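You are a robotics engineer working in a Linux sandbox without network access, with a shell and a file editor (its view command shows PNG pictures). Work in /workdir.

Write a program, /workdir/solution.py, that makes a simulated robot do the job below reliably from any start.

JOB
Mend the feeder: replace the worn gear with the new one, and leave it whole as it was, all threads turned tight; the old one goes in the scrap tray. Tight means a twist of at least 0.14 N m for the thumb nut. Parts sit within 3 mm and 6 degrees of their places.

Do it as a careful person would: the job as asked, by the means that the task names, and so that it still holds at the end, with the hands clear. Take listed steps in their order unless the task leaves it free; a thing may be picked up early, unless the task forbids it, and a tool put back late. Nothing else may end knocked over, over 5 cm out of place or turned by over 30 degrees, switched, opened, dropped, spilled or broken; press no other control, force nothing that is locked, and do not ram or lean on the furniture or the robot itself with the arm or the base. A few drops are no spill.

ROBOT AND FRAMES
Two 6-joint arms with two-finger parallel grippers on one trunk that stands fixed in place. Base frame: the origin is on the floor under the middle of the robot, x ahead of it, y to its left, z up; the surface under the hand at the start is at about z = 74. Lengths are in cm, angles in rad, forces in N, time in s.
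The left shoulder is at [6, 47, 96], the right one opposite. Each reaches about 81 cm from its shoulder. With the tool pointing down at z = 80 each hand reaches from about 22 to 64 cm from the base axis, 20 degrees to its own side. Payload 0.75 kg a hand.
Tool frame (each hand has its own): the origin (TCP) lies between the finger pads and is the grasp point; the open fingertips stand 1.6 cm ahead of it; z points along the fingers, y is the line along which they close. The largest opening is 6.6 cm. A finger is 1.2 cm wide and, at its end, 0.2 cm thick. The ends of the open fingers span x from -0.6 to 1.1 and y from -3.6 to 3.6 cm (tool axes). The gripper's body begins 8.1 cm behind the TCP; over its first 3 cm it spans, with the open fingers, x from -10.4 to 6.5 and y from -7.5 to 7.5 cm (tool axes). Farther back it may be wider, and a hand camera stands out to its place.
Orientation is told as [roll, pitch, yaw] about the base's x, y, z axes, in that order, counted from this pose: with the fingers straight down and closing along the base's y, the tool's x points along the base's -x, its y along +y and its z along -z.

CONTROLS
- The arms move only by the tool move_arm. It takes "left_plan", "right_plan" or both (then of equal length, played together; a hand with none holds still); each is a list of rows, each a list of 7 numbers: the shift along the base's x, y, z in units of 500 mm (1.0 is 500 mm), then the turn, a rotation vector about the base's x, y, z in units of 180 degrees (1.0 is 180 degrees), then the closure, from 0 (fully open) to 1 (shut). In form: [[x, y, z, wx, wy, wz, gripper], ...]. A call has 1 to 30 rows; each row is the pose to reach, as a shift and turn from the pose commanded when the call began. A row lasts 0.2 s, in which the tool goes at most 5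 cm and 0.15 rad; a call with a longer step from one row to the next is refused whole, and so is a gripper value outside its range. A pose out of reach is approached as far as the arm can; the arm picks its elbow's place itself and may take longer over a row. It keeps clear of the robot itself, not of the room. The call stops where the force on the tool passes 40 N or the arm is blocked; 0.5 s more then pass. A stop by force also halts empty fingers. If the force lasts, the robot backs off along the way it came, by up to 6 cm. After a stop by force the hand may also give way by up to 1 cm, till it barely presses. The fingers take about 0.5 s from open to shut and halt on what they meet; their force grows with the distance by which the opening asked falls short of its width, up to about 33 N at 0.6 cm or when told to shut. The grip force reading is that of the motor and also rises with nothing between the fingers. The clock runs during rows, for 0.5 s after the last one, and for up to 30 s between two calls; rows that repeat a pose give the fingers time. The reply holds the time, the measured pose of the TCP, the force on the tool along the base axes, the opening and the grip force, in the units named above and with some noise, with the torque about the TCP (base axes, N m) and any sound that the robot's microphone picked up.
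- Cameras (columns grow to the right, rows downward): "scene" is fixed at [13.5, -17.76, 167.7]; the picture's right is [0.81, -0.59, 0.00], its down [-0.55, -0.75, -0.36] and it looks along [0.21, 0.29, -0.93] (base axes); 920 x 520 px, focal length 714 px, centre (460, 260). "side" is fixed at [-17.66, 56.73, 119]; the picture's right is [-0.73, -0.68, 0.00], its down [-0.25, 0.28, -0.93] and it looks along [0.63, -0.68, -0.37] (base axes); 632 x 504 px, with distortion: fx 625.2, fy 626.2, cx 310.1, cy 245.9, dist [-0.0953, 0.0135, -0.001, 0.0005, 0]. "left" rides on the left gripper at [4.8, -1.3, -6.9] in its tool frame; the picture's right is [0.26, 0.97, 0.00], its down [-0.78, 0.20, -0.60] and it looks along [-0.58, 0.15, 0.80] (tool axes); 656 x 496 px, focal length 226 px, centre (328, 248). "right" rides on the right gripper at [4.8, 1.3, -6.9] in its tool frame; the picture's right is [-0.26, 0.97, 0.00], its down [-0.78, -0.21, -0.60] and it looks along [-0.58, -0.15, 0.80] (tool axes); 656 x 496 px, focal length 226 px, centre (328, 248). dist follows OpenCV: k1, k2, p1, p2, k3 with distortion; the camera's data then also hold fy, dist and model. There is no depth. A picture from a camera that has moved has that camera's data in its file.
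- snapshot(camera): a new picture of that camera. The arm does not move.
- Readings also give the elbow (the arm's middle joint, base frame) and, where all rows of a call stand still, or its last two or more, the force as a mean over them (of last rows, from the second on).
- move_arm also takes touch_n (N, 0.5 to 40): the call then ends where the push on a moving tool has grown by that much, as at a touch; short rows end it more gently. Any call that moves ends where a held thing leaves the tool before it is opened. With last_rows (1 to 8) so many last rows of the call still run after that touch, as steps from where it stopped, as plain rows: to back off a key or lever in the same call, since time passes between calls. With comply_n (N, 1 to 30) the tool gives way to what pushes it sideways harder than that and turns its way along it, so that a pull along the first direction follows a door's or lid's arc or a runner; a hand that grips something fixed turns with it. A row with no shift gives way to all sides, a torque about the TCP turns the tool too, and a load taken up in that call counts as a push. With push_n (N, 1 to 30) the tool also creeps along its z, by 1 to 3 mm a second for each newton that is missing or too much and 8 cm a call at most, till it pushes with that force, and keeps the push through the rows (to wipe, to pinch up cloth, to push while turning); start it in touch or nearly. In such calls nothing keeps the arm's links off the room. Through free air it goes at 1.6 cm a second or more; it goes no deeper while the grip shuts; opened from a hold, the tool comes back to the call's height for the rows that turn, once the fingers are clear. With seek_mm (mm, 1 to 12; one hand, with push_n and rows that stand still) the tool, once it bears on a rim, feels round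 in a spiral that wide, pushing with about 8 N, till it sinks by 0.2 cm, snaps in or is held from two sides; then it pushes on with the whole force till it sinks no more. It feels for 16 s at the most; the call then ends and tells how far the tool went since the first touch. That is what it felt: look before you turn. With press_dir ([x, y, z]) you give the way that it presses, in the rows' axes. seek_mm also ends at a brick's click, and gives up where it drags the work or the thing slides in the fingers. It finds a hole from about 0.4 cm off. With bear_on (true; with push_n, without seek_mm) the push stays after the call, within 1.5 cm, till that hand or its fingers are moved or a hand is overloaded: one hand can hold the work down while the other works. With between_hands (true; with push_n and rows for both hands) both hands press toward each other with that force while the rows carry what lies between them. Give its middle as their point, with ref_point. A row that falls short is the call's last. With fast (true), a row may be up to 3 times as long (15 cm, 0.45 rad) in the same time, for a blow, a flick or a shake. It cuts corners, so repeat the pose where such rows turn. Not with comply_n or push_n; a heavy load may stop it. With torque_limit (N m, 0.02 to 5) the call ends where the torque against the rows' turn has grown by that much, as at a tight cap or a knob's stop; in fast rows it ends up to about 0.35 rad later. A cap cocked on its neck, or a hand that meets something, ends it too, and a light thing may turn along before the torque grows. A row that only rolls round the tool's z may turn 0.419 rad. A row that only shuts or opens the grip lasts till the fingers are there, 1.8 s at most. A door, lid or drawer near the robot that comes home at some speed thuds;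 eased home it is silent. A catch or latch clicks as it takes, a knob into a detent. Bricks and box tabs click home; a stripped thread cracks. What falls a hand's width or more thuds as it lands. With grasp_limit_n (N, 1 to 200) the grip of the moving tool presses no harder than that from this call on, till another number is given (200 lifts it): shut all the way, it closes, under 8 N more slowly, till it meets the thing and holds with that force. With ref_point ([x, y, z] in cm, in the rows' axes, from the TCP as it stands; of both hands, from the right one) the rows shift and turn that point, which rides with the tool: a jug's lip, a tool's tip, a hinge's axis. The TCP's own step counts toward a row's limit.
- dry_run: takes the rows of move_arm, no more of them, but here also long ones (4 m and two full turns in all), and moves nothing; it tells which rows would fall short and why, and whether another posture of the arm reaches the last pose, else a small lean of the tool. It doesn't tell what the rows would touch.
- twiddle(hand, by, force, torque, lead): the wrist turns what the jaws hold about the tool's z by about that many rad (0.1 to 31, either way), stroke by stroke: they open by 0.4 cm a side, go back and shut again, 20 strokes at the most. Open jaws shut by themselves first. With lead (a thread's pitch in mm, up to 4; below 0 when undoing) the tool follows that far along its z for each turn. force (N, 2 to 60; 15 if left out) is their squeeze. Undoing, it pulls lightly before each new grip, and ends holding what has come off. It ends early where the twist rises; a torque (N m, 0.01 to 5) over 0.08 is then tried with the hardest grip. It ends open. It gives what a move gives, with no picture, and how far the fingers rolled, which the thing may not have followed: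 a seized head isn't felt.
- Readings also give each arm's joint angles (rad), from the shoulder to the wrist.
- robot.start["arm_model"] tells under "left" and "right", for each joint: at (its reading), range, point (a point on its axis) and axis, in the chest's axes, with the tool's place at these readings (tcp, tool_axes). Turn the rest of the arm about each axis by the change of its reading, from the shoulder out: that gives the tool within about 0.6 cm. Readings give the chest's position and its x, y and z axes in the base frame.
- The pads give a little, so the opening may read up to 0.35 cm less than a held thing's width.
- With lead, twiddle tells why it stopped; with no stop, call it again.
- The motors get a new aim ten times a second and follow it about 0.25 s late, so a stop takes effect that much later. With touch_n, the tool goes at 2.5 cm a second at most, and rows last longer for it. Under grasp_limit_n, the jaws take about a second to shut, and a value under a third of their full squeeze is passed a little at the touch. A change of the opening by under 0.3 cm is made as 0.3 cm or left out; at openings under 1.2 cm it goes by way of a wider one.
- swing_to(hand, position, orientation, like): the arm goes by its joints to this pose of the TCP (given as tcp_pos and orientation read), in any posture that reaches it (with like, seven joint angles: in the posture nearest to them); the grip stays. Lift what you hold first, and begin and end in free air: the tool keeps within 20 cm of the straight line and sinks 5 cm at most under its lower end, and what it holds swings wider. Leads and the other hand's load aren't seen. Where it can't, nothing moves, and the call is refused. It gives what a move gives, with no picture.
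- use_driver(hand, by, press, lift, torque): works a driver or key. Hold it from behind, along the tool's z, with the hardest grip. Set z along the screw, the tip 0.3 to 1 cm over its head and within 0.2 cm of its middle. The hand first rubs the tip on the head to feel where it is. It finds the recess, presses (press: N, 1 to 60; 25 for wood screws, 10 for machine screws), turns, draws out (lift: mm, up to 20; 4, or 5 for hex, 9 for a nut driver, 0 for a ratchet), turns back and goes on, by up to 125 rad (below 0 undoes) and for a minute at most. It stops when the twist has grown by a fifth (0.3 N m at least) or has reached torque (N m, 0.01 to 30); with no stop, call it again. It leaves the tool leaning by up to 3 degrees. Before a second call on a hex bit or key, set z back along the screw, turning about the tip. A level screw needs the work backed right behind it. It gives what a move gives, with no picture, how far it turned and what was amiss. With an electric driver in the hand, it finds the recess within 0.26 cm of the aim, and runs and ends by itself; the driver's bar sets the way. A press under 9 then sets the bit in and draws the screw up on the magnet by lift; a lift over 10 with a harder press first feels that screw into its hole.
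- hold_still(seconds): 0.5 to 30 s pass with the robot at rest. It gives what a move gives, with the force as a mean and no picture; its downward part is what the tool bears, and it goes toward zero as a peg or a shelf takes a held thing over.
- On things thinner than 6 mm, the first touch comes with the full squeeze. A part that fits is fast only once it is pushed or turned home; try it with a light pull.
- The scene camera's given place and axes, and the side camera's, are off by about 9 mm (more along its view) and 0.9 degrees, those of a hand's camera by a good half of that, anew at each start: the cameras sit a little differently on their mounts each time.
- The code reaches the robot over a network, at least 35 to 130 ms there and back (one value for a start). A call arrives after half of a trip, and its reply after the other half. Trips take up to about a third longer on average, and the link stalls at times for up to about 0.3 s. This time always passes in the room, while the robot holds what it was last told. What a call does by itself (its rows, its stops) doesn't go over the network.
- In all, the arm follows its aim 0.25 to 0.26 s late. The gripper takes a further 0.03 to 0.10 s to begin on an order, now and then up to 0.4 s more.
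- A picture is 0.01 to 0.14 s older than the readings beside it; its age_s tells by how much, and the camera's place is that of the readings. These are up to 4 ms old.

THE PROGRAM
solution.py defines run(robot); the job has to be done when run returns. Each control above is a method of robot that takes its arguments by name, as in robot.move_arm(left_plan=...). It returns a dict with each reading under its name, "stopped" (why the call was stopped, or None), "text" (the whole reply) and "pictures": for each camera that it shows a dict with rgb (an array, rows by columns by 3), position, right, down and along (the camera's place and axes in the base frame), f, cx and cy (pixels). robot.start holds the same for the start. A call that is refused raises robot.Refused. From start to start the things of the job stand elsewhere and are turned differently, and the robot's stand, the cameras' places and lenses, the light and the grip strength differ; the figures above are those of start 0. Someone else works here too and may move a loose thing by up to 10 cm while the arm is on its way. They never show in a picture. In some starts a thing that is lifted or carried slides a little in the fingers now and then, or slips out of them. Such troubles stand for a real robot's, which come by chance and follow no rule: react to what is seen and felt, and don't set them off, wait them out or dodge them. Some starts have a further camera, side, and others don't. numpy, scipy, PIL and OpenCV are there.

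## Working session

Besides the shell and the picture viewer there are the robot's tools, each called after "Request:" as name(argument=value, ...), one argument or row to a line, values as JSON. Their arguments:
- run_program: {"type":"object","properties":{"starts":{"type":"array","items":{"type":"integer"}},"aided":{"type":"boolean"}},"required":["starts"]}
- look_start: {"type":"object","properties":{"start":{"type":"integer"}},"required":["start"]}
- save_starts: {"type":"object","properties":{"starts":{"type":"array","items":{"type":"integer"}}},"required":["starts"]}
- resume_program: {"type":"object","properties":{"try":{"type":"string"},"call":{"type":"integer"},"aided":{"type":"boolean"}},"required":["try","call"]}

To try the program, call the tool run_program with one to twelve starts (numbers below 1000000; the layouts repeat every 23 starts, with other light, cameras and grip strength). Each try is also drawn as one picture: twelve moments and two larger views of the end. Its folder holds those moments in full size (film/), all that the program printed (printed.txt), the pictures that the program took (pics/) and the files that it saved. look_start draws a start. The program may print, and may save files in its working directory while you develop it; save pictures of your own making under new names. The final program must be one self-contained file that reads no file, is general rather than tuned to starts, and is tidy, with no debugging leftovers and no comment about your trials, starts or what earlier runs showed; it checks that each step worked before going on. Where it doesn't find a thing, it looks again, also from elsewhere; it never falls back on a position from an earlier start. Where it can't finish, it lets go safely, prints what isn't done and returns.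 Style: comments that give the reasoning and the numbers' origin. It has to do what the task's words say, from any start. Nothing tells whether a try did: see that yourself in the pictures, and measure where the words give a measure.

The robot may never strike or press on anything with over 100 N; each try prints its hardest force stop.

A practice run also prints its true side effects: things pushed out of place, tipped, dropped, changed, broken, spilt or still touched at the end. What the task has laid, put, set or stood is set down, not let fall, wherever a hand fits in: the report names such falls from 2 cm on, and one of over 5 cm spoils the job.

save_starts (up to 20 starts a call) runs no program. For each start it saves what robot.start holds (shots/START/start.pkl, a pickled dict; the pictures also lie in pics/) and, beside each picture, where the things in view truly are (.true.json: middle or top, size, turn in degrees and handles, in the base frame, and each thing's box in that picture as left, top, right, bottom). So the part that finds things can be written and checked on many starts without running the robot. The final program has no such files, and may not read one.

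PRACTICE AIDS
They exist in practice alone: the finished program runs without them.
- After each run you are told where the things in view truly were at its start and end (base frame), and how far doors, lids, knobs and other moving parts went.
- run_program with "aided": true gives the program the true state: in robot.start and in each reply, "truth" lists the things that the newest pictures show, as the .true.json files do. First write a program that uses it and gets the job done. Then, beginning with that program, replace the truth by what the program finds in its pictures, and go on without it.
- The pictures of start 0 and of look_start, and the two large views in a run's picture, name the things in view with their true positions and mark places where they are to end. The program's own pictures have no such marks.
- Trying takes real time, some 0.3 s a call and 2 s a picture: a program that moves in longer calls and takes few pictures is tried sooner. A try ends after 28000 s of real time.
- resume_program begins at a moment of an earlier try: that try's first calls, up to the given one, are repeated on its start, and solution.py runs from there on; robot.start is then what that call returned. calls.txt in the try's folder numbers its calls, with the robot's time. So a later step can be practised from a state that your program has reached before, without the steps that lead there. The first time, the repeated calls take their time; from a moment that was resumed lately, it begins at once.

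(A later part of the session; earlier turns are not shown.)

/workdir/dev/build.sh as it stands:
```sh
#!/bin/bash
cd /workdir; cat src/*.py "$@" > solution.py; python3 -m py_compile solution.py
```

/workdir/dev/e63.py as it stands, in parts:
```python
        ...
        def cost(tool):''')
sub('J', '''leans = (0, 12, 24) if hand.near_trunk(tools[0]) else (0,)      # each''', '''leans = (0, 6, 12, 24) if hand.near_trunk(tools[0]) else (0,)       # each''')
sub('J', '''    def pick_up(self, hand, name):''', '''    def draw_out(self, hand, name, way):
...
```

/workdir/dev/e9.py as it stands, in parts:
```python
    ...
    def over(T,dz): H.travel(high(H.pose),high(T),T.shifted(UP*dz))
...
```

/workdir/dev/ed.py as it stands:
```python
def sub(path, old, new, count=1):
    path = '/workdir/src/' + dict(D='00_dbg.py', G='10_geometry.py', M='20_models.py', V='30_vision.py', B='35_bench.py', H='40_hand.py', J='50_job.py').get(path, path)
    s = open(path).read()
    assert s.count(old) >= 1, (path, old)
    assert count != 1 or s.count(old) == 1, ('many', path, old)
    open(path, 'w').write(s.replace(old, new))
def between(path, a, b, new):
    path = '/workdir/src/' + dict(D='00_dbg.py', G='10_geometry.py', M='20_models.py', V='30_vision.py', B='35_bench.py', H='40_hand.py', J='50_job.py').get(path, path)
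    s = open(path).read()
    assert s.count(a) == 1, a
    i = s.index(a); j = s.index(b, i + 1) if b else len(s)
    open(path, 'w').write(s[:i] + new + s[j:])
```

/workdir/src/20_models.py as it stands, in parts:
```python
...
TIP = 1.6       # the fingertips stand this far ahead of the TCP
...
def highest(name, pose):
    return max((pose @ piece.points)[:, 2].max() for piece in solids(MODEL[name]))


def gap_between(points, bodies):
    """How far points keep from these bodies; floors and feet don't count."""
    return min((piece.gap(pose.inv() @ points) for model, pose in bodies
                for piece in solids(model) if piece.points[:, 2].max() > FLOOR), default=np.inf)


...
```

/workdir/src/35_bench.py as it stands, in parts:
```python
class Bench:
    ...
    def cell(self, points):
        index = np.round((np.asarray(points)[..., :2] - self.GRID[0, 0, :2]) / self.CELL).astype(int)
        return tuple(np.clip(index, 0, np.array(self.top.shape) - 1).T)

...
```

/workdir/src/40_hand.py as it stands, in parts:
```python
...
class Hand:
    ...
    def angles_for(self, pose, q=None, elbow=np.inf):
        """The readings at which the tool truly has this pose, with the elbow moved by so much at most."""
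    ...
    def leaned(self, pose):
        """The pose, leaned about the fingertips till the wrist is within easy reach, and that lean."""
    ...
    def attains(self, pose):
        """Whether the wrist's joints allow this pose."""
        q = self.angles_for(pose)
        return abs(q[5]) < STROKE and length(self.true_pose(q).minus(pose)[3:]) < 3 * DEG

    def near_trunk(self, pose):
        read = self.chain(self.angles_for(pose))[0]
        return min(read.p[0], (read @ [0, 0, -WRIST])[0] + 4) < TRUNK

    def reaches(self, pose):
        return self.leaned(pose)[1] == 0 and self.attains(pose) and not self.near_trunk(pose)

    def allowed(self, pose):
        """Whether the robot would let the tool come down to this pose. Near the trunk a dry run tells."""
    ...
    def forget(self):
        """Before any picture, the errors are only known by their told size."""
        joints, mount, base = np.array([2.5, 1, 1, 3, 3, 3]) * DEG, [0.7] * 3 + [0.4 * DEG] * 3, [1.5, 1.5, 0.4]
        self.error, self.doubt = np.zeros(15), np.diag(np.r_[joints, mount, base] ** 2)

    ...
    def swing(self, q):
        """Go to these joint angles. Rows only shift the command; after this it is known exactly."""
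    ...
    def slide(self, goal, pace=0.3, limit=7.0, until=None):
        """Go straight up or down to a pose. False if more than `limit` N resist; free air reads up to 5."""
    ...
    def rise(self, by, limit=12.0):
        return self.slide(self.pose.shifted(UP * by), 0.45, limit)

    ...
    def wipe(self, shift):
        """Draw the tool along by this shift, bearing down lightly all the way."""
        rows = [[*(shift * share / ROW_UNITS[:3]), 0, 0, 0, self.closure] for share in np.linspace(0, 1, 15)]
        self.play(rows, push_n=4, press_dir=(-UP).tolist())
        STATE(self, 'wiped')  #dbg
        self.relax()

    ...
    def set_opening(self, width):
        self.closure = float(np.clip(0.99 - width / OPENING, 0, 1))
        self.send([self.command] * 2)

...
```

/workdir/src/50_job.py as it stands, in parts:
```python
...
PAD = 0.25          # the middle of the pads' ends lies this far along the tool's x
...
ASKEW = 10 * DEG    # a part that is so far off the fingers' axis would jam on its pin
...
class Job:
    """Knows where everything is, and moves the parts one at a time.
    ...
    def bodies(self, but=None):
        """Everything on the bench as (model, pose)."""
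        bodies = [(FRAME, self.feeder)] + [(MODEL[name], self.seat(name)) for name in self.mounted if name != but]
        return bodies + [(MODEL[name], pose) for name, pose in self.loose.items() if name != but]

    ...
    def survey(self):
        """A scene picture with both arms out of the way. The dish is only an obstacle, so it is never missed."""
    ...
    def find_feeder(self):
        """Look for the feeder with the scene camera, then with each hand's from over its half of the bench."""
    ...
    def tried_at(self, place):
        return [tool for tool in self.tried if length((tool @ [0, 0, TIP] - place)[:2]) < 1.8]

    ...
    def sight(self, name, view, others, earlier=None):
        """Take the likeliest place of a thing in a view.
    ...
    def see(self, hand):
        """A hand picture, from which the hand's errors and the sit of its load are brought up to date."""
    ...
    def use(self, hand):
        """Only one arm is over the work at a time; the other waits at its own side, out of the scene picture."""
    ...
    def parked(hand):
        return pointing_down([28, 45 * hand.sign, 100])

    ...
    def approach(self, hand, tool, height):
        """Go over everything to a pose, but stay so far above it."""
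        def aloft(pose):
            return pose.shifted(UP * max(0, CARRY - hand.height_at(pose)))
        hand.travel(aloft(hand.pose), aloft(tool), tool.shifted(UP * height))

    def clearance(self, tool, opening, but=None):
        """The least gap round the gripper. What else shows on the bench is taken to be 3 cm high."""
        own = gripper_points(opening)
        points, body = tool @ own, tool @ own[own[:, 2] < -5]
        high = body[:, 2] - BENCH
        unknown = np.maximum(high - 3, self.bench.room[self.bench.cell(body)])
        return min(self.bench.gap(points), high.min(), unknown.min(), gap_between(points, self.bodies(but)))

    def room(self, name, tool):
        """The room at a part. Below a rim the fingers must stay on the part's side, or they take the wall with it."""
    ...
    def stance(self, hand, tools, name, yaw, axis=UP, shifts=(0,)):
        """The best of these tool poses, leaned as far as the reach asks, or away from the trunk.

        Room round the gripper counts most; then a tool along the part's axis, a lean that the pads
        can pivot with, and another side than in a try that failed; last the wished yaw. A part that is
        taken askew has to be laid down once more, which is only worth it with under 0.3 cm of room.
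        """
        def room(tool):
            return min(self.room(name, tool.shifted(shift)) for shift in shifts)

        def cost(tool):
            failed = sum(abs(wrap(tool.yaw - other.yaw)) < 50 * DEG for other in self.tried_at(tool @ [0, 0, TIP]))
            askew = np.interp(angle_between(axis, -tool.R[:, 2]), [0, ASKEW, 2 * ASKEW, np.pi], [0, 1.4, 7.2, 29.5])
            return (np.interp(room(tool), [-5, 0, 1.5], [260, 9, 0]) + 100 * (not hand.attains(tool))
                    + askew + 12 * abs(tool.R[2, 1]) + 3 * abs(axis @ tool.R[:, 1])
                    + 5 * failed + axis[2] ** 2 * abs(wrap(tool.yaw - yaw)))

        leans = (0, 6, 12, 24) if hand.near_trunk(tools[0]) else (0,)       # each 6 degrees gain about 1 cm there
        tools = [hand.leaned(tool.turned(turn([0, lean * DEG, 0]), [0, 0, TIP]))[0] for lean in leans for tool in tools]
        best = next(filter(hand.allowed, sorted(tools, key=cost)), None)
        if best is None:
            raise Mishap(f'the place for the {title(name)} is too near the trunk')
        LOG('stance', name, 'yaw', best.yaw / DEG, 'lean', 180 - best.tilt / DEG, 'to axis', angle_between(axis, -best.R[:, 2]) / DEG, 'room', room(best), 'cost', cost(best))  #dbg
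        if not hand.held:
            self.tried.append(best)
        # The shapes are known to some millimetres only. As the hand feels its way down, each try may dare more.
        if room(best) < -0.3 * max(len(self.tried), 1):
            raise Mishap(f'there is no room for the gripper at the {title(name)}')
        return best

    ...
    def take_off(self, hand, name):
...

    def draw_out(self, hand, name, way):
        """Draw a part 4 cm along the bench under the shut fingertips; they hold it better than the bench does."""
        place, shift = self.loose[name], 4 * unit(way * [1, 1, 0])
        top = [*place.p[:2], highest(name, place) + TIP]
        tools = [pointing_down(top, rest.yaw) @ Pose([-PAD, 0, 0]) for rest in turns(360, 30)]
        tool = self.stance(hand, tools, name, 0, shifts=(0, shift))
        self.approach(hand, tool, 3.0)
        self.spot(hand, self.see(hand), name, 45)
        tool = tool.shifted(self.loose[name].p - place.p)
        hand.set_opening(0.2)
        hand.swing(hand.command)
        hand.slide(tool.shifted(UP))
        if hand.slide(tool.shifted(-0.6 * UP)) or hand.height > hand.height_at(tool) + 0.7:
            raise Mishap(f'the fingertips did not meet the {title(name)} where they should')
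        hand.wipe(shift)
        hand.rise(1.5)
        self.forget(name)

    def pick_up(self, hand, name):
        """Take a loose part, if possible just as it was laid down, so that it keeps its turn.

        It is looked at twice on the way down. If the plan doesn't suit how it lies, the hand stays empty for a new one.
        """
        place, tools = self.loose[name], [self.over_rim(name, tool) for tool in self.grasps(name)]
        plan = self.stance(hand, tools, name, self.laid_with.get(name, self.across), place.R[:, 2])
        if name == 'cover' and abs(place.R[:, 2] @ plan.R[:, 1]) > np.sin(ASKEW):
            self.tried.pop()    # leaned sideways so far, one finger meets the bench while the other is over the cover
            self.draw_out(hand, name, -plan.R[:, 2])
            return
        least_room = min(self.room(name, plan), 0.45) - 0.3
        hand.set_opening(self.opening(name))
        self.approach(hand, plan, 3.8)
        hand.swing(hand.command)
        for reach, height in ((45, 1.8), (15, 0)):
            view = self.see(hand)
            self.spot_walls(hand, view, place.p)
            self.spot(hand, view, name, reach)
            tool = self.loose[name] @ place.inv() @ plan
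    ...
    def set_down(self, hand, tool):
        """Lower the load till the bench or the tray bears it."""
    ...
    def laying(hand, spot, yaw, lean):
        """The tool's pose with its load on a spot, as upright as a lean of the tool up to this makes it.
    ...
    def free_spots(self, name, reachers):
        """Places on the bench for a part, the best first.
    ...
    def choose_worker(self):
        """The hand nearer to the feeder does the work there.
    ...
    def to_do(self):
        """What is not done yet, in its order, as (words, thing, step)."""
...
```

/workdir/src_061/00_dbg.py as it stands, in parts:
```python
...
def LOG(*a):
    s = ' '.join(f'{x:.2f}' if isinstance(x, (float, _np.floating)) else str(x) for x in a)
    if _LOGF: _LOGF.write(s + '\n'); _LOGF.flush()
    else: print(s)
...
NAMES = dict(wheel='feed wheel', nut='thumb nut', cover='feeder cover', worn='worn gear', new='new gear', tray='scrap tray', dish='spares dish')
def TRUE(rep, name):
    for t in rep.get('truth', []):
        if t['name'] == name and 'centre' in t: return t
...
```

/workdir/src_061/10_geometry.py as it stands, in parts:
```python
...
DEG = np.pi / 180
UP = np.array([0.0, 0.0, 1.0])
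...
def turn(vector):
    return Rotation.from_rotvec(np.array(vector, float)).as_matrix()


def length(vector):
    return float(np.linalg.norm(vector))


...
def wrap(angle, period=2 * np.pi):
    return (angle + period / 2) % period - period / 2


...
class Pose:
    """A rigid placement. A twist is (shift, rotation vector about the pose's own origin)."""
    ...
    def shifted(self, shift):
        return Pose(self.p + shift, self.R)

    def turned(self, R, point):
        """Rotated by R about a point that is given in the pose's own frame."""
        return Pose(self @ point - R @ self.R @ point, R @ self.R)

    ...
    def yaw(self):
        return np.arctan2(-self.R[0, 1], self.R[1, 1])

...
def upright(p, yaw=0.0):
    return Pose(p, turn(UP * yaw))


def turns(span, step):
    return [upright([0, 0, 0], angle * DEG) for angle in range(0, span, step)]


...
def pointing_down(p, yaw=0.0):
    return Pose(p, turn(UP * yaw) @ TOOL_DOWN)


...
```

```bash
cd /workdir; cp dev/final_061.py solution.py; sed -n '/^WORKER/,$p' runs/067_start2074/log.txt | grep -v 'way cover' | cut -c1-200 | head -90
```

```text
WORKER right [('left', np.float64(63.3), False), ('right', np.float64(58.9), True)]
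MOVE put on cover #11
DRY [ 23.29 -13.83  75.75] yaw -85.29 lean 0.00 right hand would fall short: row 9 (row 9: the arm would meet the robot's body; short by 0.6 cm and 0.0 rad; no clear posture reaches the last pose from
DRY [ 23.46 -13.83  75.74] yaw -85.27 lean 6.00 every row is in reach
stance cover yaw -85.27 lean 6.00 to axis 6.00 room 2.90 cost 2.49
ARRIVED 0.00 q [1.07 0.43 1.91 0.11 0.85 2.5 ]
fixed right 9 0.00 0 [-0.16 -1.31 -2.16] [-3.71  5.64 -3.15]
PIC k004_cover_pick_up
spot cover 1.86 tilt 0.00 [-19.3  -11.56   0.07] moved [-0.33  0.47  0.07]
      TRUE cover [-18.8 -11.9   0. ] est-true [-0.5   0.34  0.07] yaw -85.00 tilt 0 est tilt 0.00
DRY [ 23.13 -13.36  75.81] yaw -85.05 lean 6.00 right hand would fall short: row 9 (row 9: the arm would meet the robot's body; short by 3.0 cm and 0.0 rad; no clear posture reaches the last pose from
REPLAN False 3.03 0.15
MOVE put on cover #18
DRY [ 22.97 -13.36  75.82] yaw -85.08 lean 0.00 right hand would fall short: row 9 (row 9: the arm would meet the robot's body; short by 5.2 cm and 0.0 rad; no clear posture reaches the last pose from
DRY [ 23.13 -13.36  75.81] yaw -85.05 lean 6.00 right hand would fall short: row 9 (row 9: the arm would meet the robot's body; short by 3.0 cm and 0.0 rad; no clear posture reaches the last pose from
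DRY [ 22.92 -12.86  75.82] yaw 94.92 lean 0.00 right hand would fall short: row 9 (row 9: the arm would meet the robot's body; short by 5.2 cm and 0.0 rad; no clear posture reaches the last pose from 
DRY [ 23.09 -12.86  75.81] yaw 94.95 lean 6.00 right hand would fall short: row 9 (row 9: the arm would meet the robot's body; short by 3.5 cm and 0.0 rad; no clear posture reaches the last pose from 
DRY [ 23.3  -13.36  75.78] yaw -84.97 lean 12.00 every row is in reach
stance cover yaw -84.97 lean 12.00 to axis 12.00 room 2.86 cost 5.76
DRY [ 23.2  -13.11  76.47] yaw -0.00 lean 0.00 every row is in reach
stance cover yaw -0.00 lean 0.00 to axis 0.00 room 3.31 cost 0.00
ARRIVED 0.01 q [ 1.13  0.42  1.93 -0.    0.78  1.16]
fixed right 7 0.92 12 [-0.1   0.56  0.06] [ 0.05 -0.08  0.16]
PIC k005_cover_draw_out
spot cover 1.90 tilt 0.00 [-19.14 -11.5    0.07] moved [0.16 0.06 0.  ]
      TRUE cover [-18.8 -11.9   0. ] est-true [-0.34  0.4   0.07] yaw -85.00 tilt 0 est tilt 0.00
   step #29 p [-19.02 -11.51   3.87] off [-0.13 -0.01] lean [-0.1 -0.1] B 1.6 F [-2 -2] tw -0.06 w 0.27 q2 1.93 lead [-1 -7 -2 -2 -5  2]
   step #30 p [-18.9  -11.36   3.68] off [-0.01  0.14] lean [-0.4 -0.5] B 2.2 F [2 2] tw 0.00 w 0.27 q2 1.93 lead [-1 -5 -2 -4 -1  0]
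   step #31 p [-18.82 -11.49   3.4 ] off [0.07 0.01] lean [-0.6 -0.1] B 2.7 F [1 0] tw 0.01 w 0.27 q2 1.93 lead [ 0 -5 -1  1 -4  0]
   step #32 p [-18.86 -11.46   3.12] off [0.03 0.04] lean [-0.5 -0.1] B 3.0 F [0 1] tw -0.03 w 0.27 q2 1.93 lead [-1 -5  0  2 -4  1]
   step #33 p [-18.86 -11.49   2.82] off [0.03 0.  ] lean [-0.5 -0.2] B 2.7 F [1 2] tw -0.02 w 0.27 q2 1.94 lead [ 0 -3 -3  1  1  4]
   step #34 p [-18.91 -11.5    2.5 ] off [-0.02 -0.  ] lean [-0.4 -0.3] B 2.2 F [2 1] tw 0.11 w 0.27 q2 1.94 lead [ 0 -3 -5 -1  4  6]
   step #35 p [-18.89 -11.51   2.13] off [ 0.   -0.01] lean [-0.4 -0.3] B 3.5 F [1 2] tw 0.08 w 0.27 q2 1.94 lead [ 1 -5 -5 -2  5  7]
   step #36 p [-18.94 -11.57   1.84] off [-0.05 -0.07] lean [-0.3 -0.1] B 2.3 F [0 0] tw 0.11 w 0.27 q2 1.94 lead [ 0 -6 -4 -2  1  7]
   step #37 p [-18.98 -11.58   1.5 ] off [-0.09 -0.08] lean [-0.3 -0. ] B 2.4 F [ 0 -1] tw 0.07 w 0.27 q2 1.94 lead [-1 -7 -4 -2 -1  5]
   step #38 p [-18.99 -11.63   1.2 ] off [-0.1  -0.13] lean [-0.2  0.2] B 2.9 F [-2 -3] tw 0.10 w 0.27 q2 1.94 lead [-1 -7 -3 -3 -9  5]
   step #39 p [-18.9  -11.52   0.97] off [-0.01 -0.02] lean [-0.4 -0.1] B 5.6 F [-3 -4] tw 0.01 w 0.27 q2 1.94 lead [ 0 -6 -3 -3 -9  6]
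   step #40 p [-18.9  -11.51   0.97] off [-0.01 -0.01] lean [-0.4 -0.1] B 8.0 F [-1 -4] tw 0.03 w 0.27 q2 1.94 lead [  0   2  -2  -3 -18   7]
wiped #41 p [-15.33 -11.44   0.94] off  lean [-0.5 -0.3] B 6.1 F [-5 -4] tw -0.06 w 0.26 q2 1.87 lead [ 78 -35  71  -6 -50  90]
   step #43 p [-15.27 -11.35   1.49] off [-0.02  0.13] lean [-0.6 -0.5] B -4.5 F [1 2] tw 0.03 w 0.27 q2 1.87 lead [  0 -30  -8   0   0   1]
   step #44 p [-15.24 -11.34   2.04] off [0.01 0.14] lean [-0.6 -0.5] B -4.8 F [1 2] tw -0.00 w 0.27 q2 1.86 lead [  1 -31  -7  -3   0   2]
   step #45 p [-15.29 -11.42   2.54] off [-0.04  0.06] lean [-0.5 -0.4] B -5.4 F [1 2] tw 0.02 w 0.27 q2 1.87 lead [  0 -29 -10  -5   1   0]
MOVE find cover #45
ARRIVED 0.01 q [ 0.16 -0.45  2.19 -0.01  1.39  0.18]
PIC k006_scene
gone []
sight dish ['0.71 [-13.63  14.74]', '0.70 [-13.71  14.53]', '0.70 [-13.71  14.53]', '0.41 [-1.67 31.8 ]', '0.40 [-1.67 31.54]']
sight cover ['1.03 [-15.35 -11.86]', '1.03 [-15.35 -11.86]', '0.87 [-15.35 -11.86]', '0.87 [-15.35 -11.86]', '0.50 [-15.7   -7.89]']
      TRUE cover [-15.2 -11.8   0. ] est-true [-0.15 -0.06  0.  ] yaw -85.00 tilt 0 est tilt 0.00
MOVE put on cover #48
stance cover yaw -85.13 lean 0.00 to axis 0.00 room 3.75 cost 0.09
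ARRIVED 0.01 q [ 1.04  0.45  1.87 -0.    0.81  2.55]
fixed right 11 0.00 0 [-0.02 -0.29 -0.53] [-1.13  1.5  -0.79]
PIC k007_cover_pick_up
spot cover 1.85 tilt 0.00 [-15.68 -11.45   0.08] moved [-0.34  0.42  0.08]
      TRUE cover [-15.2 -11.8   0. ] est-true [-0.48  0.35  0.08] yaw -85.00 tilt 0 est tilt 0.00
DRY [ 26.59 -13.24  75.83] yaw -85.05 lean 0.00 every row is in reach
   step #54 p [-15.34 -11.81   3.94] off [ 0.32 -0.12] lean [-0.3 -0.8] B 2.4 F [1 1] tw 0.02 w 4.76 q2 1.88 lead [ 4 -2 -4  2  2  5]
   step #55 p [-15.65 -11.89   3.31] off [ 0.01 -0.19] lean [ 0.1 -0.2] B 2.7 F [ 0 -1] tw 0.01 w 4.76 q2 1.88 lead [ 1 -6 -2  7 -7 -5]
   step #56 p [-15.68 -11.66   2.86] off [-0.02  0.03] lean [ 0.3 -0.8] B 2.4 F [0 1] tw -0.05 w 4.76 q2 1.88 lead [ 2 -5 -1 -1 -6 -4]
   step #57 p [-15.62 -11.62   2.38] off [0.04 0.08] lean [ 0.1 -1. ] B 2.6 F [0 2] tw -0.05 w 4.76 q2 1.89 lead [ 2 -4 -3 -1  0 -7]
   step #58 p [-15.77 -11.79   1.87] off [-0.11 -0.09] lean [ 0.4 -0.5] B 2.3 F [-1 -1] tw -0.11 w 4.76 q2 1.89 lead [ 1 -8 -4 -1 -3 -6]
fixed right 12 0.00 0 [ 0.1  -1.34 -2.32] [-4.46  6.77 -4.1 ]
PIC k008_cover_pick_up
spot cover 1.86 tilt 0.00 [-15.67 -11.41   0.09] moved [0.02 0.03 0.01]
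      TRUE cover [-15.2 -11.8   0. ] est-true [-0.47  0.39  0.09] yaw -85.00 tilt 0 est tilt 0.00
DRY [ 26.6  -13.21  75.84] yaw -84.92 lean 0.00 every row is in reach
   step #61 p [-15.72 -11.79   1.57] off [-0.07 -0.13] lean [ 0.2 -0.5] B 3.6 F [-1 -2] tw -0.08 w 4.76 q2 1.89 lead [ 1 -7 -4 -1 -6 -5]
   step #62 p [-15.67 -11.66   1.29] off [-0.03 -0.  ] lean [ 0.1 -0.7] B 3.3 F [-1 -2] tw -0.08 w 4.76 q2 1.89 lead [ 1 -7 -3 -1 -6 -2]
   step #63 p [-15.68 -11.68   0.98] off [-0.04 -0.02] lean [ 0.1 -0.7] B 2.6 F [ 0 -2] tw -0.09 w 4.76 q2 1.89 lead [ 1 -7 -3 -2 -6 -2]
   step #64 p [-15.68 -11.67   0.68] off [-0.03 -0.01] lean [ 0.1 -0.7] B 2.1 F [-1 -1] tw -0.06 w 4.76 q2 1.89 lead [ 0 -8 -3 -3 -8 -2]
   step #65 p [-15.68 -11.67   0.39] off [-0.03 -0.01] lean [ 0.1 -0.7] B 2.8 F [-2 -2] tw -0.09 w 4.76 q2 1.89 lead [ 1 -7 -3 -4 -9 -2]
   step #66 p [-15.56 -11.51   0.28] off [0.08 0.15] lean [-0.2 -1.1] B 1.7 F [0 0] tw -0.07 w 4.76 q2 1.89 lead [ 1 -7 -3 -5 -2  2]
   step #67 p [-15.54 -11.48   0.25] off [0.1  0.18] lean [-0.2 -1.2] B 1.4 F [2 1] tw -0.08 w 4.76 q2 1.89 lead [ 1 -7 -3 -7  5  3]
   step #68 p [-15.51 -11.67   0.24] off [ 0.13 -0.01] lean [-0.3 -0.8] B 1.4 F [-1 -1] tw 0.05 w 4.76 q2 1.89 lead [ 1 -5 -5  2  8 -5]
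   step #69 p [-15.59 -11.76   0.16] off [ 0.05 -0.1 ] lean [-0.2 -0.5] B 2.6 F [ 0 -2] tw 0.02 w 4.76 q2 1.89 lead [ 1 -7 -5  6  5 -5]
shut #70 p [-15.65 -11.76   0.16] off [-0.  -0.1] lean [ 0.  -0.5] B 2.8 F [-1 -1] tw 0.02 w 3.33 q2 1.89 lead [ 1 -7 -5  2  3 -3]
   step #71 p [-15.71 -11.43   0.59] off [-0.04 -0.01] lean [0.2 0.1] B -3.7 F [2 4] tw -0.09 w 3.33 q2 1.89 lead [  2 -32  -4  -1  -1  -3]
   step #72 p [-15.67 -11.38   0.93] off [0.01 0.03] lean [ 0.  -0.1] B -5.4 F [2 2] tw -0.10 w 3.33 q2 1.89 lead [  2 -31  -5  -1   1  -3]
ARRIVED 0.02 q [ 0.93  1.    0.56 -0.    1.58  2.53]
fixed right 10 0.90 27 [-0.14 -0.1   0.14] [ 0.11 -0.02  0.03]
held cover 0.96 213 [ 0.02 -0.01  0.   -0.16 -0.09 -0.03] | 0.96 213 [ 0.02 -0.01  0.   -0.15 -0.1  -0.03]
      TRUE cover [ 0.1  0.2 11.8] est-true [-0.21 -0.09  0.21] yaw -90.00 tilt 0 est tilt 0.37
PIC k009_cover_put_on
   step #75 p [-0.02  0.16 11.32] off [-0.02  0.16] lean [-0.5 -0.2] B 0.1 F [6 7] tw 0.00 w 3.33 q2 0.58 lead [ -2 -10 -22  -3  13   0]
   step #76 p [-0.14 -0.06 11.13] off [-0.14 -0.06] lean [0.  0.6] B 1.3 F [-10 -14] tw -0.02 w 3.33 q2 0.57 lead [ -2 -15  -8  -4  -7   1]
   step #77 p [-0.08  0.04 10.86] off [-0.08  0.04] lean [-0.1  0.5] B 2.3 F [-6 -7] tw -0.09 w 3.33 q2 0.57 lead [ -2 -15  -3  -7  -9   1]
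   step #78 p [ 0.07  0.13 10.63] off [0.07 0.13] lean [-0.4  0.3] B 1.4 F [-2 -1] tw -0.07 w 3.33 q2 0.57 lead [ -3 -13  -2  -5  -4   0]
   step #79 p [ 0.12  0.08 10.46] off [0.12 0.08] lean [-0.4  0.4] B 1.8 F [0 2] tw -0.04 w 3.33 q2 0.57 lead [ -2 -11  -2  -5  -1   1]
   step #80 p [ 0.02 -0.03 10.06] off [ 0.02 -0.03] lean [-0.3  0.7] B 1.5 F [3 3] tw -0.03 w 3.33 q2 0.59 lead [ -2 -10 -12  -3   7   0]
```

```bash
cd /workdir/dev; cat > e64.py <<'E'
from ed import *
sub('J', '''leans = (0, 6, 12, 24) if hand.near_trunk(tools[0]) else (0,)       # each''', '''leans = (0, 12, 24) if hand.near_trunk(tools[0]) else (0,)      # each''')
sub('J', '''        if name == 'cover' and abs(place.R[:, 2] @ plan.R[:, 1]) > np.sin(ASKEW):
            self.tried.pop()    # leaned sideways so far, one finger meets the bench while the other is over the cover
            self.draw_out(hand, name, -plan.R[:, 2])
            return
''', '')
sub('J', '''        plan = self.stance(hand, tools, name, self.laid_with''', '''        # The cover is too flat for a tool that leans sideways: one finger meets the bench, and the other passes over.
        if name == 'cover' and (len(self.tried_at(place.p)) == 2 or not any(map(hand.allowed, tools))):
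            self.draw_out(hand, name)
            return
        plan = self.stance(hand, tools, name, self.laid_with''')
between('J', '''    def draw_out(self, hand, name, way):''', '''        self.approach(hand, tool, 3.0)''', '''    def draw_out(self, hand, name):
        """Draw a flat part towards free bench under the shut fingertips, which hold it better than the bench does."""
        place = self.loose[name]
        shift = next(way for way in (self.free_spots(name, [hand]) - place.p) * [1, 1, 0] if length(way) < 4.5)
        top = [*place.p[:2], highest(name, place) + TIP]
        tools = [pointing_down(top, rest.yaw) @ Pose([-PAD, 0, 0]) for rest in turns(360, 30)]
        tool = self.stance(hand, tools, name, 0, shifts=(0, shift))
        LOG('DRAW', shift)  #dbg
''')
sub('J', '''        """The best of these tool poses, leaned as far as the reach asks, or away from the trunk.

        Room round the gripper counts most; then a tool along the part's axis, a lean that the pads
        can pivot with, and another side than in a try that failed; last the wished yaw. A part that is
        taken askew has to be laid down once more, which is only worth it with under 0.3 cm of room.
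''', '''        """The best of these tool poses, leaned as far as the reach asks, or away from the trunk.

        Room round the gripper, at each of the shifts, counts most; then a tool along the part's axis, a lean
        that the pads can pivot with, and another side than in a try that failed; last the wished yaw. A part
        that is taken askew has to be laid down once more, which is only worth it with under 0.3 cm of room.
''')
E
python3 e64.py
cat > x_near.py <<'E'


# dev: push the cover to awkward places, then have the job mount it
def _steps(self, until, most=16):
    for _ in range(most):
        if until():
            return True
        words, name, step = self.to_do()[0]
        if words == 'put on' and name == 'new':
            name, step = 'cover', partial(self.move, 'cover', 'feeder')
        try:
            LOG('MOVE', words, name, f'#{_J.get("n")}')
            step()
        except (Mishap, self.robot.Refused) as mishap:
            print(f'Trying again: {mishap}.')
            LOG('MISHAP', mishap, f'#{_J.get("n")}')
            self.upset = name
    return until()

def _true(self, name):
    t = TRUE(dict(truth=_J['truth']), NAMES[name])
    return t and (t['centre'], t['yaw'], t['tilt'])

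def _shove(self, hand, shift, lean):
    place = self.loose['cover']
    top = [*place.p[:2], highest('cover', place) + TIP]
    tools = [(pointing_down(top, rest.yaw) @ Pose([-PAD, 0, 0])).turned(turn([0, lean * DEG, 0]), [0, 0, TIP]) for rest in turns(360, 30)]
    tools = [hand.leaned(t)[0] for t in tools if hand.attains(t)]
    tools.sort(key=lambda t: abs(wrap(t.yaw, np.pi)) - 3 * min(1.5, self.room('cover', t), self.room('cover', t.shifted(shift))))
    tool = next(t for t in tools if hand.allowed(t.shifted(shift)))
    self.approach(hand, tool, 3.0)
    hand.set_opening(0.2); hand.swing(hand.command)
    hand.slide(tool.shifted(UP)); hand.slide(tool.shifted(-0.6 * UP))
    hand.wipe(shift); hand.rise(1.5)
    self.last_seen['cover'] = place.p + shift
    self.forget('cover')

def _lay(self, hand, near, yaw):
    """lay the cover as near to a place as there is room, with the tool at this yaw"""
    grid = self.free_spots('cover', [hand])[:2500]
    for spot in sorted(grid, key=lambda s: length((s - near)[:2]))[:600]:
        for y in (yaw, yaw + np.pi):
            tool = self.laying(hand, spot, y, 0)
            outline = upright(spot, (tool @ hand.grip).yaw) @ np.array([(x, yy, 0.4) for x in np.linspace(-1.7, 1.7, 4) for yy in np.linspace(-4.2, 4.2, 9)])
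            if gap_between(outline, self.bodies()) > 0.8 and self.bench.inland[self.bench.cell(outline)].min() > 1 and self.clearance(tool, 4.8) > 0.7 and hand.reaches(tool):
                self.approach(hand, tool, 2.5); self.see(hand)
                self.set_down(hand, self.laying(hand, spot, y, 0))
                return

def _scenes(self):
    hand = self.worker
    off = self.feeder.p - _J['F0']
    for kind, a, b in _CASES:
        if 'cover' in self.mounted:
            self.use(hand); self.take_off(hand, 'cover')
        if kind == 'trunk':
            _lay(self, hand, np.array([26, -4 * hand.sign * -1, 74]), (90 + b) * DEG)
            shift = np.array([a + off[0] - self.loose['cover'].p[0] - 0.3, 0, 0])
            _shove(self, hand, shift, 20)
        else:
            body = self.feeder if kind == 'feeder' else self.loose[kind]
            ways = [body.R @ turn(UP * k * np.pi / 2)[:, 0] for k in range(4)]
            way = max(ways, key=lambda w: w @ a)
            half = dict(feeder=3.2, tray=5.0, dish=4.25)[kind]
            _lay(self, hand, body.p + way * (half + 5.5), np.arctan2(way[1], way[0]) + np.pi / 2)
            _shove(self, hand, (body.p + way * (half + 1.7 + b - 0.3) - self.loose['cover'].p) * [1, 1, 0], 0)
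        self.survey()
        n = _J['n']
        LOG('CASE', kind, a, b, _true(self, 'cover'))
        print('CASE', kind, a, b, _true(self, 'cover'))
        ok = _steps(self, lambda: 'cover' in self.mounted)
        LOG('RESULT', ok, _J['n'] - n)
        print('RESULT', ok, _J['n'] - n)
        if not ok:
            break

def _run(self):
    for hand in self.hands:
        hand.swing(hand.angles_for(self.parked(hand)))
    self.find_feeder()
    for name in ('tray', 'dish'):
        self.sight(name, self.first_view, self.bodies())
    self.last_seen['new'] = self.last_seen['dish']
    self.sight('new', self.first_view, self.bodies())
    self.choose_worker()
    _steps(self, lambda: 'cover' not in self.mounted or 'nut' in self.loose and not self.upset)
    self.mounted[0] = 'new'; self.loose['worn'] = self.loose.pop('new'); self.last_seen['worn'] = self.last_seen['new']
    self.scrapped = lambda: True
    self.missing = lambda view: []
    _scenes(self)
Job.run = _run
_CASES = [('trunk', 22.0, 0), ('trunk', 20.0, 0), ('trunk', 21.0, 35), ('tray', np.array([-1, 0, 0]), 0.0), ('feeder', np.array([-1, 0, 0]), 0.3)]
E
cd ..; dev/build.sh dev/x_near.py; awk 'length>120' src/[1-5]*.py | grep -v '#dbg'
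```

```text
(no output)
```

Request:
run_program(
  starts=[2074,2075,2076,2078],
  aided=true,
)

```text
start 2074: the program ran to its end; ended at 1200 s after 955 calls; force stops 0; side effects: none; picture: runs/068_start2074/film.png
truly, at the start (base frame, cm): new gear middle [27.4, 14.5, 75.4], turned -111.0 degrees; feeder cover middle [41.0, 0.0, 81.6], turned -90.0 degrees; thumb nut middle [41.0, -3.3, 82.7], turned -90.0 degrees; feed wheel middle [41.0, 0.0, 83.2], turned -90.0 degrees; worn gear middle [41.0, 0.0, 80.0], turned -90.0 degrees; scrap tray top [40.6, -13.6, 74.4], turned -106.0 degrees; spares dish middle [27.4, 14.5, 74.6], turned -111.0 degrees; scrap tray middle [40.6, -13.6, 75.1], turned -106.0 degrees; blue fuse middle [37.5, 30.2, 75.8], turned -90.0 degrees; terminal block middle [43.0, 30.2, 75.8], turned -90.0 degrees; feeder leaflet middle [61.7, -0.4, 87.3], turned -90.0 degrees; red fuse middle [37.5, 35.8, 75.8], turned -90.0 degrees; module stand middle [43.0, 33.0, 74.7], turned -90.0 degrees; memory card middle [48.5, 33.0, 76.2], turned -90.0 degrees; terminal block middle [43.0, 35.8, 75.8], turned -90.0 degrees
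truly, at the end (base frame, cm): new gear middle [27.4, 14.5, 75.4], turned -111.0 degrees; feeder cover middle [36.1, -0.8, 74.4], turned -90.0 degrees; thumb nut middle [28.9, 2.6, 74.7], turned 82.0 degrees; feed wheel middle [30.5, -2.4, 74.8], turned -83.0 degrees; worn gear middle [41.0, 0.0, 80.0], turned -90.0 degrees; scrap tray top [40.6, -13.6, 74.4], turned -106.0 degrees; fan bridge middle [27.0, 54.0, 74.7], turned -87.0 degrees; red fuse middle [37.5, 35.8, 75.8], turned -90.0 degrees; blue fuse middle [37.5, 30.2, 75.8], turned -90.0 degrees; terminal block middle [43.0, 35.8, 75.8], turned -90.0 degrees; printer controller middle [43.5, 54.0, 76.5], turned -90.0 degrees; terminal block middle [43.0, 30.2, 75.8], turned -90.0 degrees; module stand middle [43.0, 33.0, 74.7], turned -90.0 degrees; memory card middle [48.5, 33.0, 76.2], turned -90.0 degrees; stepper driver middle [38.5, 71.6, 75.7], turned -86.0 degrees; stepper driver middle [43.9, 71.6, 75.7], turned -98.0 degrees
CASE trunk 22.0 0 ([22.9, -9.6, 74.4], 89.0, 0)
RESULT True 87
CASE trunk 20.0 0 ([20.6, -9.4, 74.4], 90.0, 0)
RESULT True 122
CASE trunk 21.0 35 ([21.9, -8.2, 74.4], 124.0, 0)
RESULT True 95
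CASE tray [-1  0  0] 0.0 ([34.2, -11.6, 74.4], 73.0, 0)
Trying again: there is no room for the gripper at the cover.
Trying again: there is no room for the gripper at the cover.
RESULT True 96
CASE feeder [-1  0  0] 0.3 ([36.1, -0.8, 74.4], -90.0, 0)
Trying again: there is no room for the gripper at the cover.
Trying again: there is no room for the gripper at the cover.
Trying again: the fingers came down on something at the cover.
Trying again: the cover is not to be seen.
Trying again: there is no room for the gripper at the cover.
RESULT False 77

start 2075: the program crashed; ended at 224 s after 175 calls; force stops 0; side effects: ff cover is still touched; picture: runs/068_start2075/film.png
truly, at the start (base frame, cm): new gear middle [28.0, 16.0, 75.4], turned -65.0 degrees; feeder cover middle [41.0, 5.0, 81.6], turned -90.0 degrees; thumb nut middle [41.0, 1.7, 82.7], turned -90.0 degrees; feed wheel middle [41.0, 5.0, 83.2], turned -90.0 degrees; worn gear middle [41.0, 5.0, 80.0], turned -90.0 degrees; scrap tray top [31.5, 1.2, 74.4], turned -85.0 degrees; scrap tray middle [31.5, 1.2, 75.1], turned -85.0 degrees; spares dish middle [28.0, 16.0, 74.6], turned -65.0 degrees; blue fuse middle [37.5, 35.2, 75.8], turned -90.0 degrees; feeder leaflet middle [64.0, 6.4, 87.3], turned -100.0 degrees; terminal block middle [43.0, 35.2, 75.8], turned -90.0 degrees; red fuse middle [37.5, 40.8, 75.8], turned -90.0 degrees; module stand middle [43.0, 38.0, 74.7], turned -90.0 degrees; terminal block middle [43.0, 40.8, 75.8], turned -90.0 degrees; memory card middle [48.5, 38.0, 76.2], turned -90.0 degrees
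truly, at the end (base frame, cm): new gear middle [28.0, 16.0, 75.4], turned -65.0 degrees; feeder cover middle [41.0, 4.9, 84.6], turned -90.0 degrees; thumb nut middle [35.6, 21.7, 74.7], turned -180.0 degrees; feed wheel middle [41.1, 17.7, 74.8], turned -179.0 degrees; worn gear middle [41.0, 5.0, 80.0], turned -90.0 degrees; scrap tray top [31.5, 1.2, 74.4], turned -85.0 degrees; scrap tray middle [31.5, 1.2, 75.1], turned -85.0 degrees; spares dish middle [28.0, 16.0, 74.6], turned -65.0 degrees; feeder leaflet middle [64.0, 6.4, 87.3], turned -100.0 degrees; terminal block middle [43.0, 35.2, 75.8], turned -90.0 degrees; blue fuse middle [37.5, 35.2, 75.8], turned -90.0 degrees; module stand middle [43.0, 38.0, 74.7], turned -90.0 degrees; memory card middle [48.5, 38.0, 76.2], turned -90.0 degrees; terminal block middle [43.0, 40.8, 75.8], turned -90.0 degrees; red fuse middle [37.5, 40.8, 75.8], turned -90.0 degrees
Traceback (most recent call last):
  File "solution.py", line 2002, in run
    job.run()
    ~~~~~~~^^
  File "solution.py", line 2098, in _run
    _scenes(self)
    ~~~~~~~^^^^^^
  File "solution.py", line 2066, in _scenes
    shift = np.array([a + off[0] - self.loose['cover'].p[0] - 0.3, 0, 0])
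                                   ~~~~~~~~~~^^^^^^^^^
KeyError: 'cover'

start 2076: the program ran to its end; ended at 471 s after 371 calls; force stops 0; side effects: none; picture: runs/068_start2076/film.png
truly, at the start (base frame, cm): new gear middle [31.1, 19.7, 75.4], turned -78.0 degrees; feeder cover middle [46.0, 10.0, 81.6], turned -90.0 degrees; thumb nut middle [46.0, 6.7, 82.7], turned -90.0 degrees; feed wheel middle [46.0, 10.0, 83.2], turned -90.0 degrees; worn gear middle [46.0, 10.0, 80.0], turned -90.0 degrees; scrap tray top [44.4, -4.7, 74.4], turned -63.0 degrees; spares dish middle [31.1, 19.7, 74.6], turned -78.0 degrees; scrap tray middle [44.4, -4.7, 75.1], turned -63.0 degrees; blue fuse middle [42.5, 40.2, 75.8], turned -90.0 degrees; terminal block middle [48.0, 40.2, 75.8], turned -90.0 degrees; red fuse middle [42.5, 45.8, 75.8], turned -90.0 degrees; module stand middle [48.0, 43.0, 74.7], turned -90.0 degrees; terminal block middle [48.0, 45.8, 75.8], turned -90.0 degrees; memory card middle [53.5, 43.0, 76.2], turned -90.0 degrees
truly, at the end (base frame, cm): new gear middle [31.1, 19.7, 75.4], turned -78.0 degrees; feeder cover middle [16.0, 5.6, 5.0], turned 99.0 degrees; thumb nut middle [45.2, 22.5, 74.7], turned 174.0 degrees; feed wheel middle [35.3, 6.7, 74.8], turned -180.0 degrees; worn gear middle [46.0, 10.0, 80.0], turned -90.0 degrees; scrap tray top [44.4, -4.7, 74.4], turned -63.0 degrees; red fuse middle [42.5, 45.8, 75.8], turned -90.0 degrees; blue fuse middle [42.5, 40.2, 75.8], turned -90.0 degrees; fan bridge middle [32.0, 64.0, 74.7], turned -87.0 degrees; terminal block middle [48.0, 45.8, 75.8], turned -90.0 degrees; terminal block middle [48.0, 40.2, 75.8], turned -90.0 degrees; module stand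 middle [48.0, 43.0, 74.7], turned -90.0 degrees; memory card middle [53.5, 43.0, 76.2], turned -90.0 degrees; spares dish middle [31.1, 19.7, 74.6], turned -78.0 degrees; printer controller middle [48.5, 64.0, 76.5], turned -90.0 degrees
CASE trunk 22.0 0 ([23.3, 4.4, 74.4], 90.0, 0)
Trying again: the cover is not where it was.
RESULT True 79
CASE trunk 20.0 0 ([16.0, 5.6, 5.0], 99.0, 0)
Not finished: the cover is not to be seen.
Not done: find the cover; put on the cover; put on the thumb nut; fasten the thumb nut; put on the feed wheel; fasten the feed wheel

start 2078: the program ran to its end; ended at 1089 s after 889 calls; force stops 0; side effects: none; picture: runs/068_start2078/film.png
truly, at the start (base frame, cm): new gear middle [30.3, 11.9, 75.4], turned -108.0 degrees; feeder cover middle [41.0, 0.0, 81.6], turned -90.0 degrees; thumb nut middle [41.0, -3.3, 82.7], turned -90.0 degrees; feed wheel middle [41.0, 0.0, 83.2], turned -90.0 degrees; worn gear middle [41.0, 0.0, 80.0], turned -90.0 degrees; scrap tray top [35.7, -16.1, 74.4], turned -76.0 degrees; scrap tray middle [35.7, -16.1, 75.1], turned -76.0 degrees; spares dish middle [30.3, 11.9, 74.6], turned -108.0 degrees; blue fuse middle [37.5, 30.2, 75.8], turned -90.0 degrees; terminal block middle [43.0, 30.2, 75.8], turned -90.0 degrees; red fuse middle [37.5, 35.8, 75.8], turned -90.0 degrees; module stand middle [43.0, 33.0, 74.7], turned -90.0 degrees; terminal block middle [43.0, 35.8, 75.8], turned -90.0 degrees; memory card middle [48.5, 33.0, 76.2], turned -90.0 degrees; feeder leaflet middle [66.6, 1.1, 87.3], turned -89.0 degrees
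truly, at the end (base frame, cm): new gear middle [30.3, 11.9, 75.4], turned -108.0 degrees; feeder cover middle [31.4, -11.9, 74.4], turned -81.0 degrees; thumb nut middle [29.3, 3.3, 74.7], turned 85.0 degrees; feed wheel middle [29.7, -2.4, 74.8], turned -90.0 degrees; worn gear middle [41.0, 0.0, 80.0], turned -90.0 degrees; scrap tray top [38.6, -14.9, 74.4], turned -81.0 degrees; scrap tray middle [38.6, -14.9, 75.1], turned -81.0 degrees; spares dish middle [30.3, 11.9, 74.6], turned -108.0 degrees; fan bridge middle [27.0, 54.0, 74.7], turned -87.0 degrees; red fuse middle [37.5, 35.8, 75.8], turned -90.0 degrees; blue fuse middle [37.5, 30.2, 75.8], turned -90.0 degrees; terminal block middle [43.0, 35.8, 75.8], turned -90.0 degrees; printer controller middle [43.5, 54.0, 76.5], turned -90.0 degrees; terminal block middle [43.0, 30.2, 75.8], turned -90.0 degrees; module stand middle [43.0, 33.0, 74.7], turned -90.0 degrees; memory card middle [48.5, 33.0, 76.2], turned -90.0 degrees
CASE trunk 22.0 0 ([22.7, -8.5, 74.4], 91.0, 0)
RESULT True 86
CASE trunk 20.0 0 ([21.0, -8.3, 74.4], 90.0, 0)
Trying again: the cover is not where it was.
RESULT True 168
CASE trunk 21.0 35 ([21.8, -7.8, 74.4], 125.0, 0)
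RESULT True 131
CASE tray [-1  0  0] 0.0 ([29.0, -18.0, 74.4], -75.0, 0)
Trying again: there is no room for the gripper at the cover.
Trying again: there is no room for the gripper at the cover.
Trying again: there is no room for the gripper at the cover.
Trying again: there is no room for the gripper at the cover.
RESULT False 77
```

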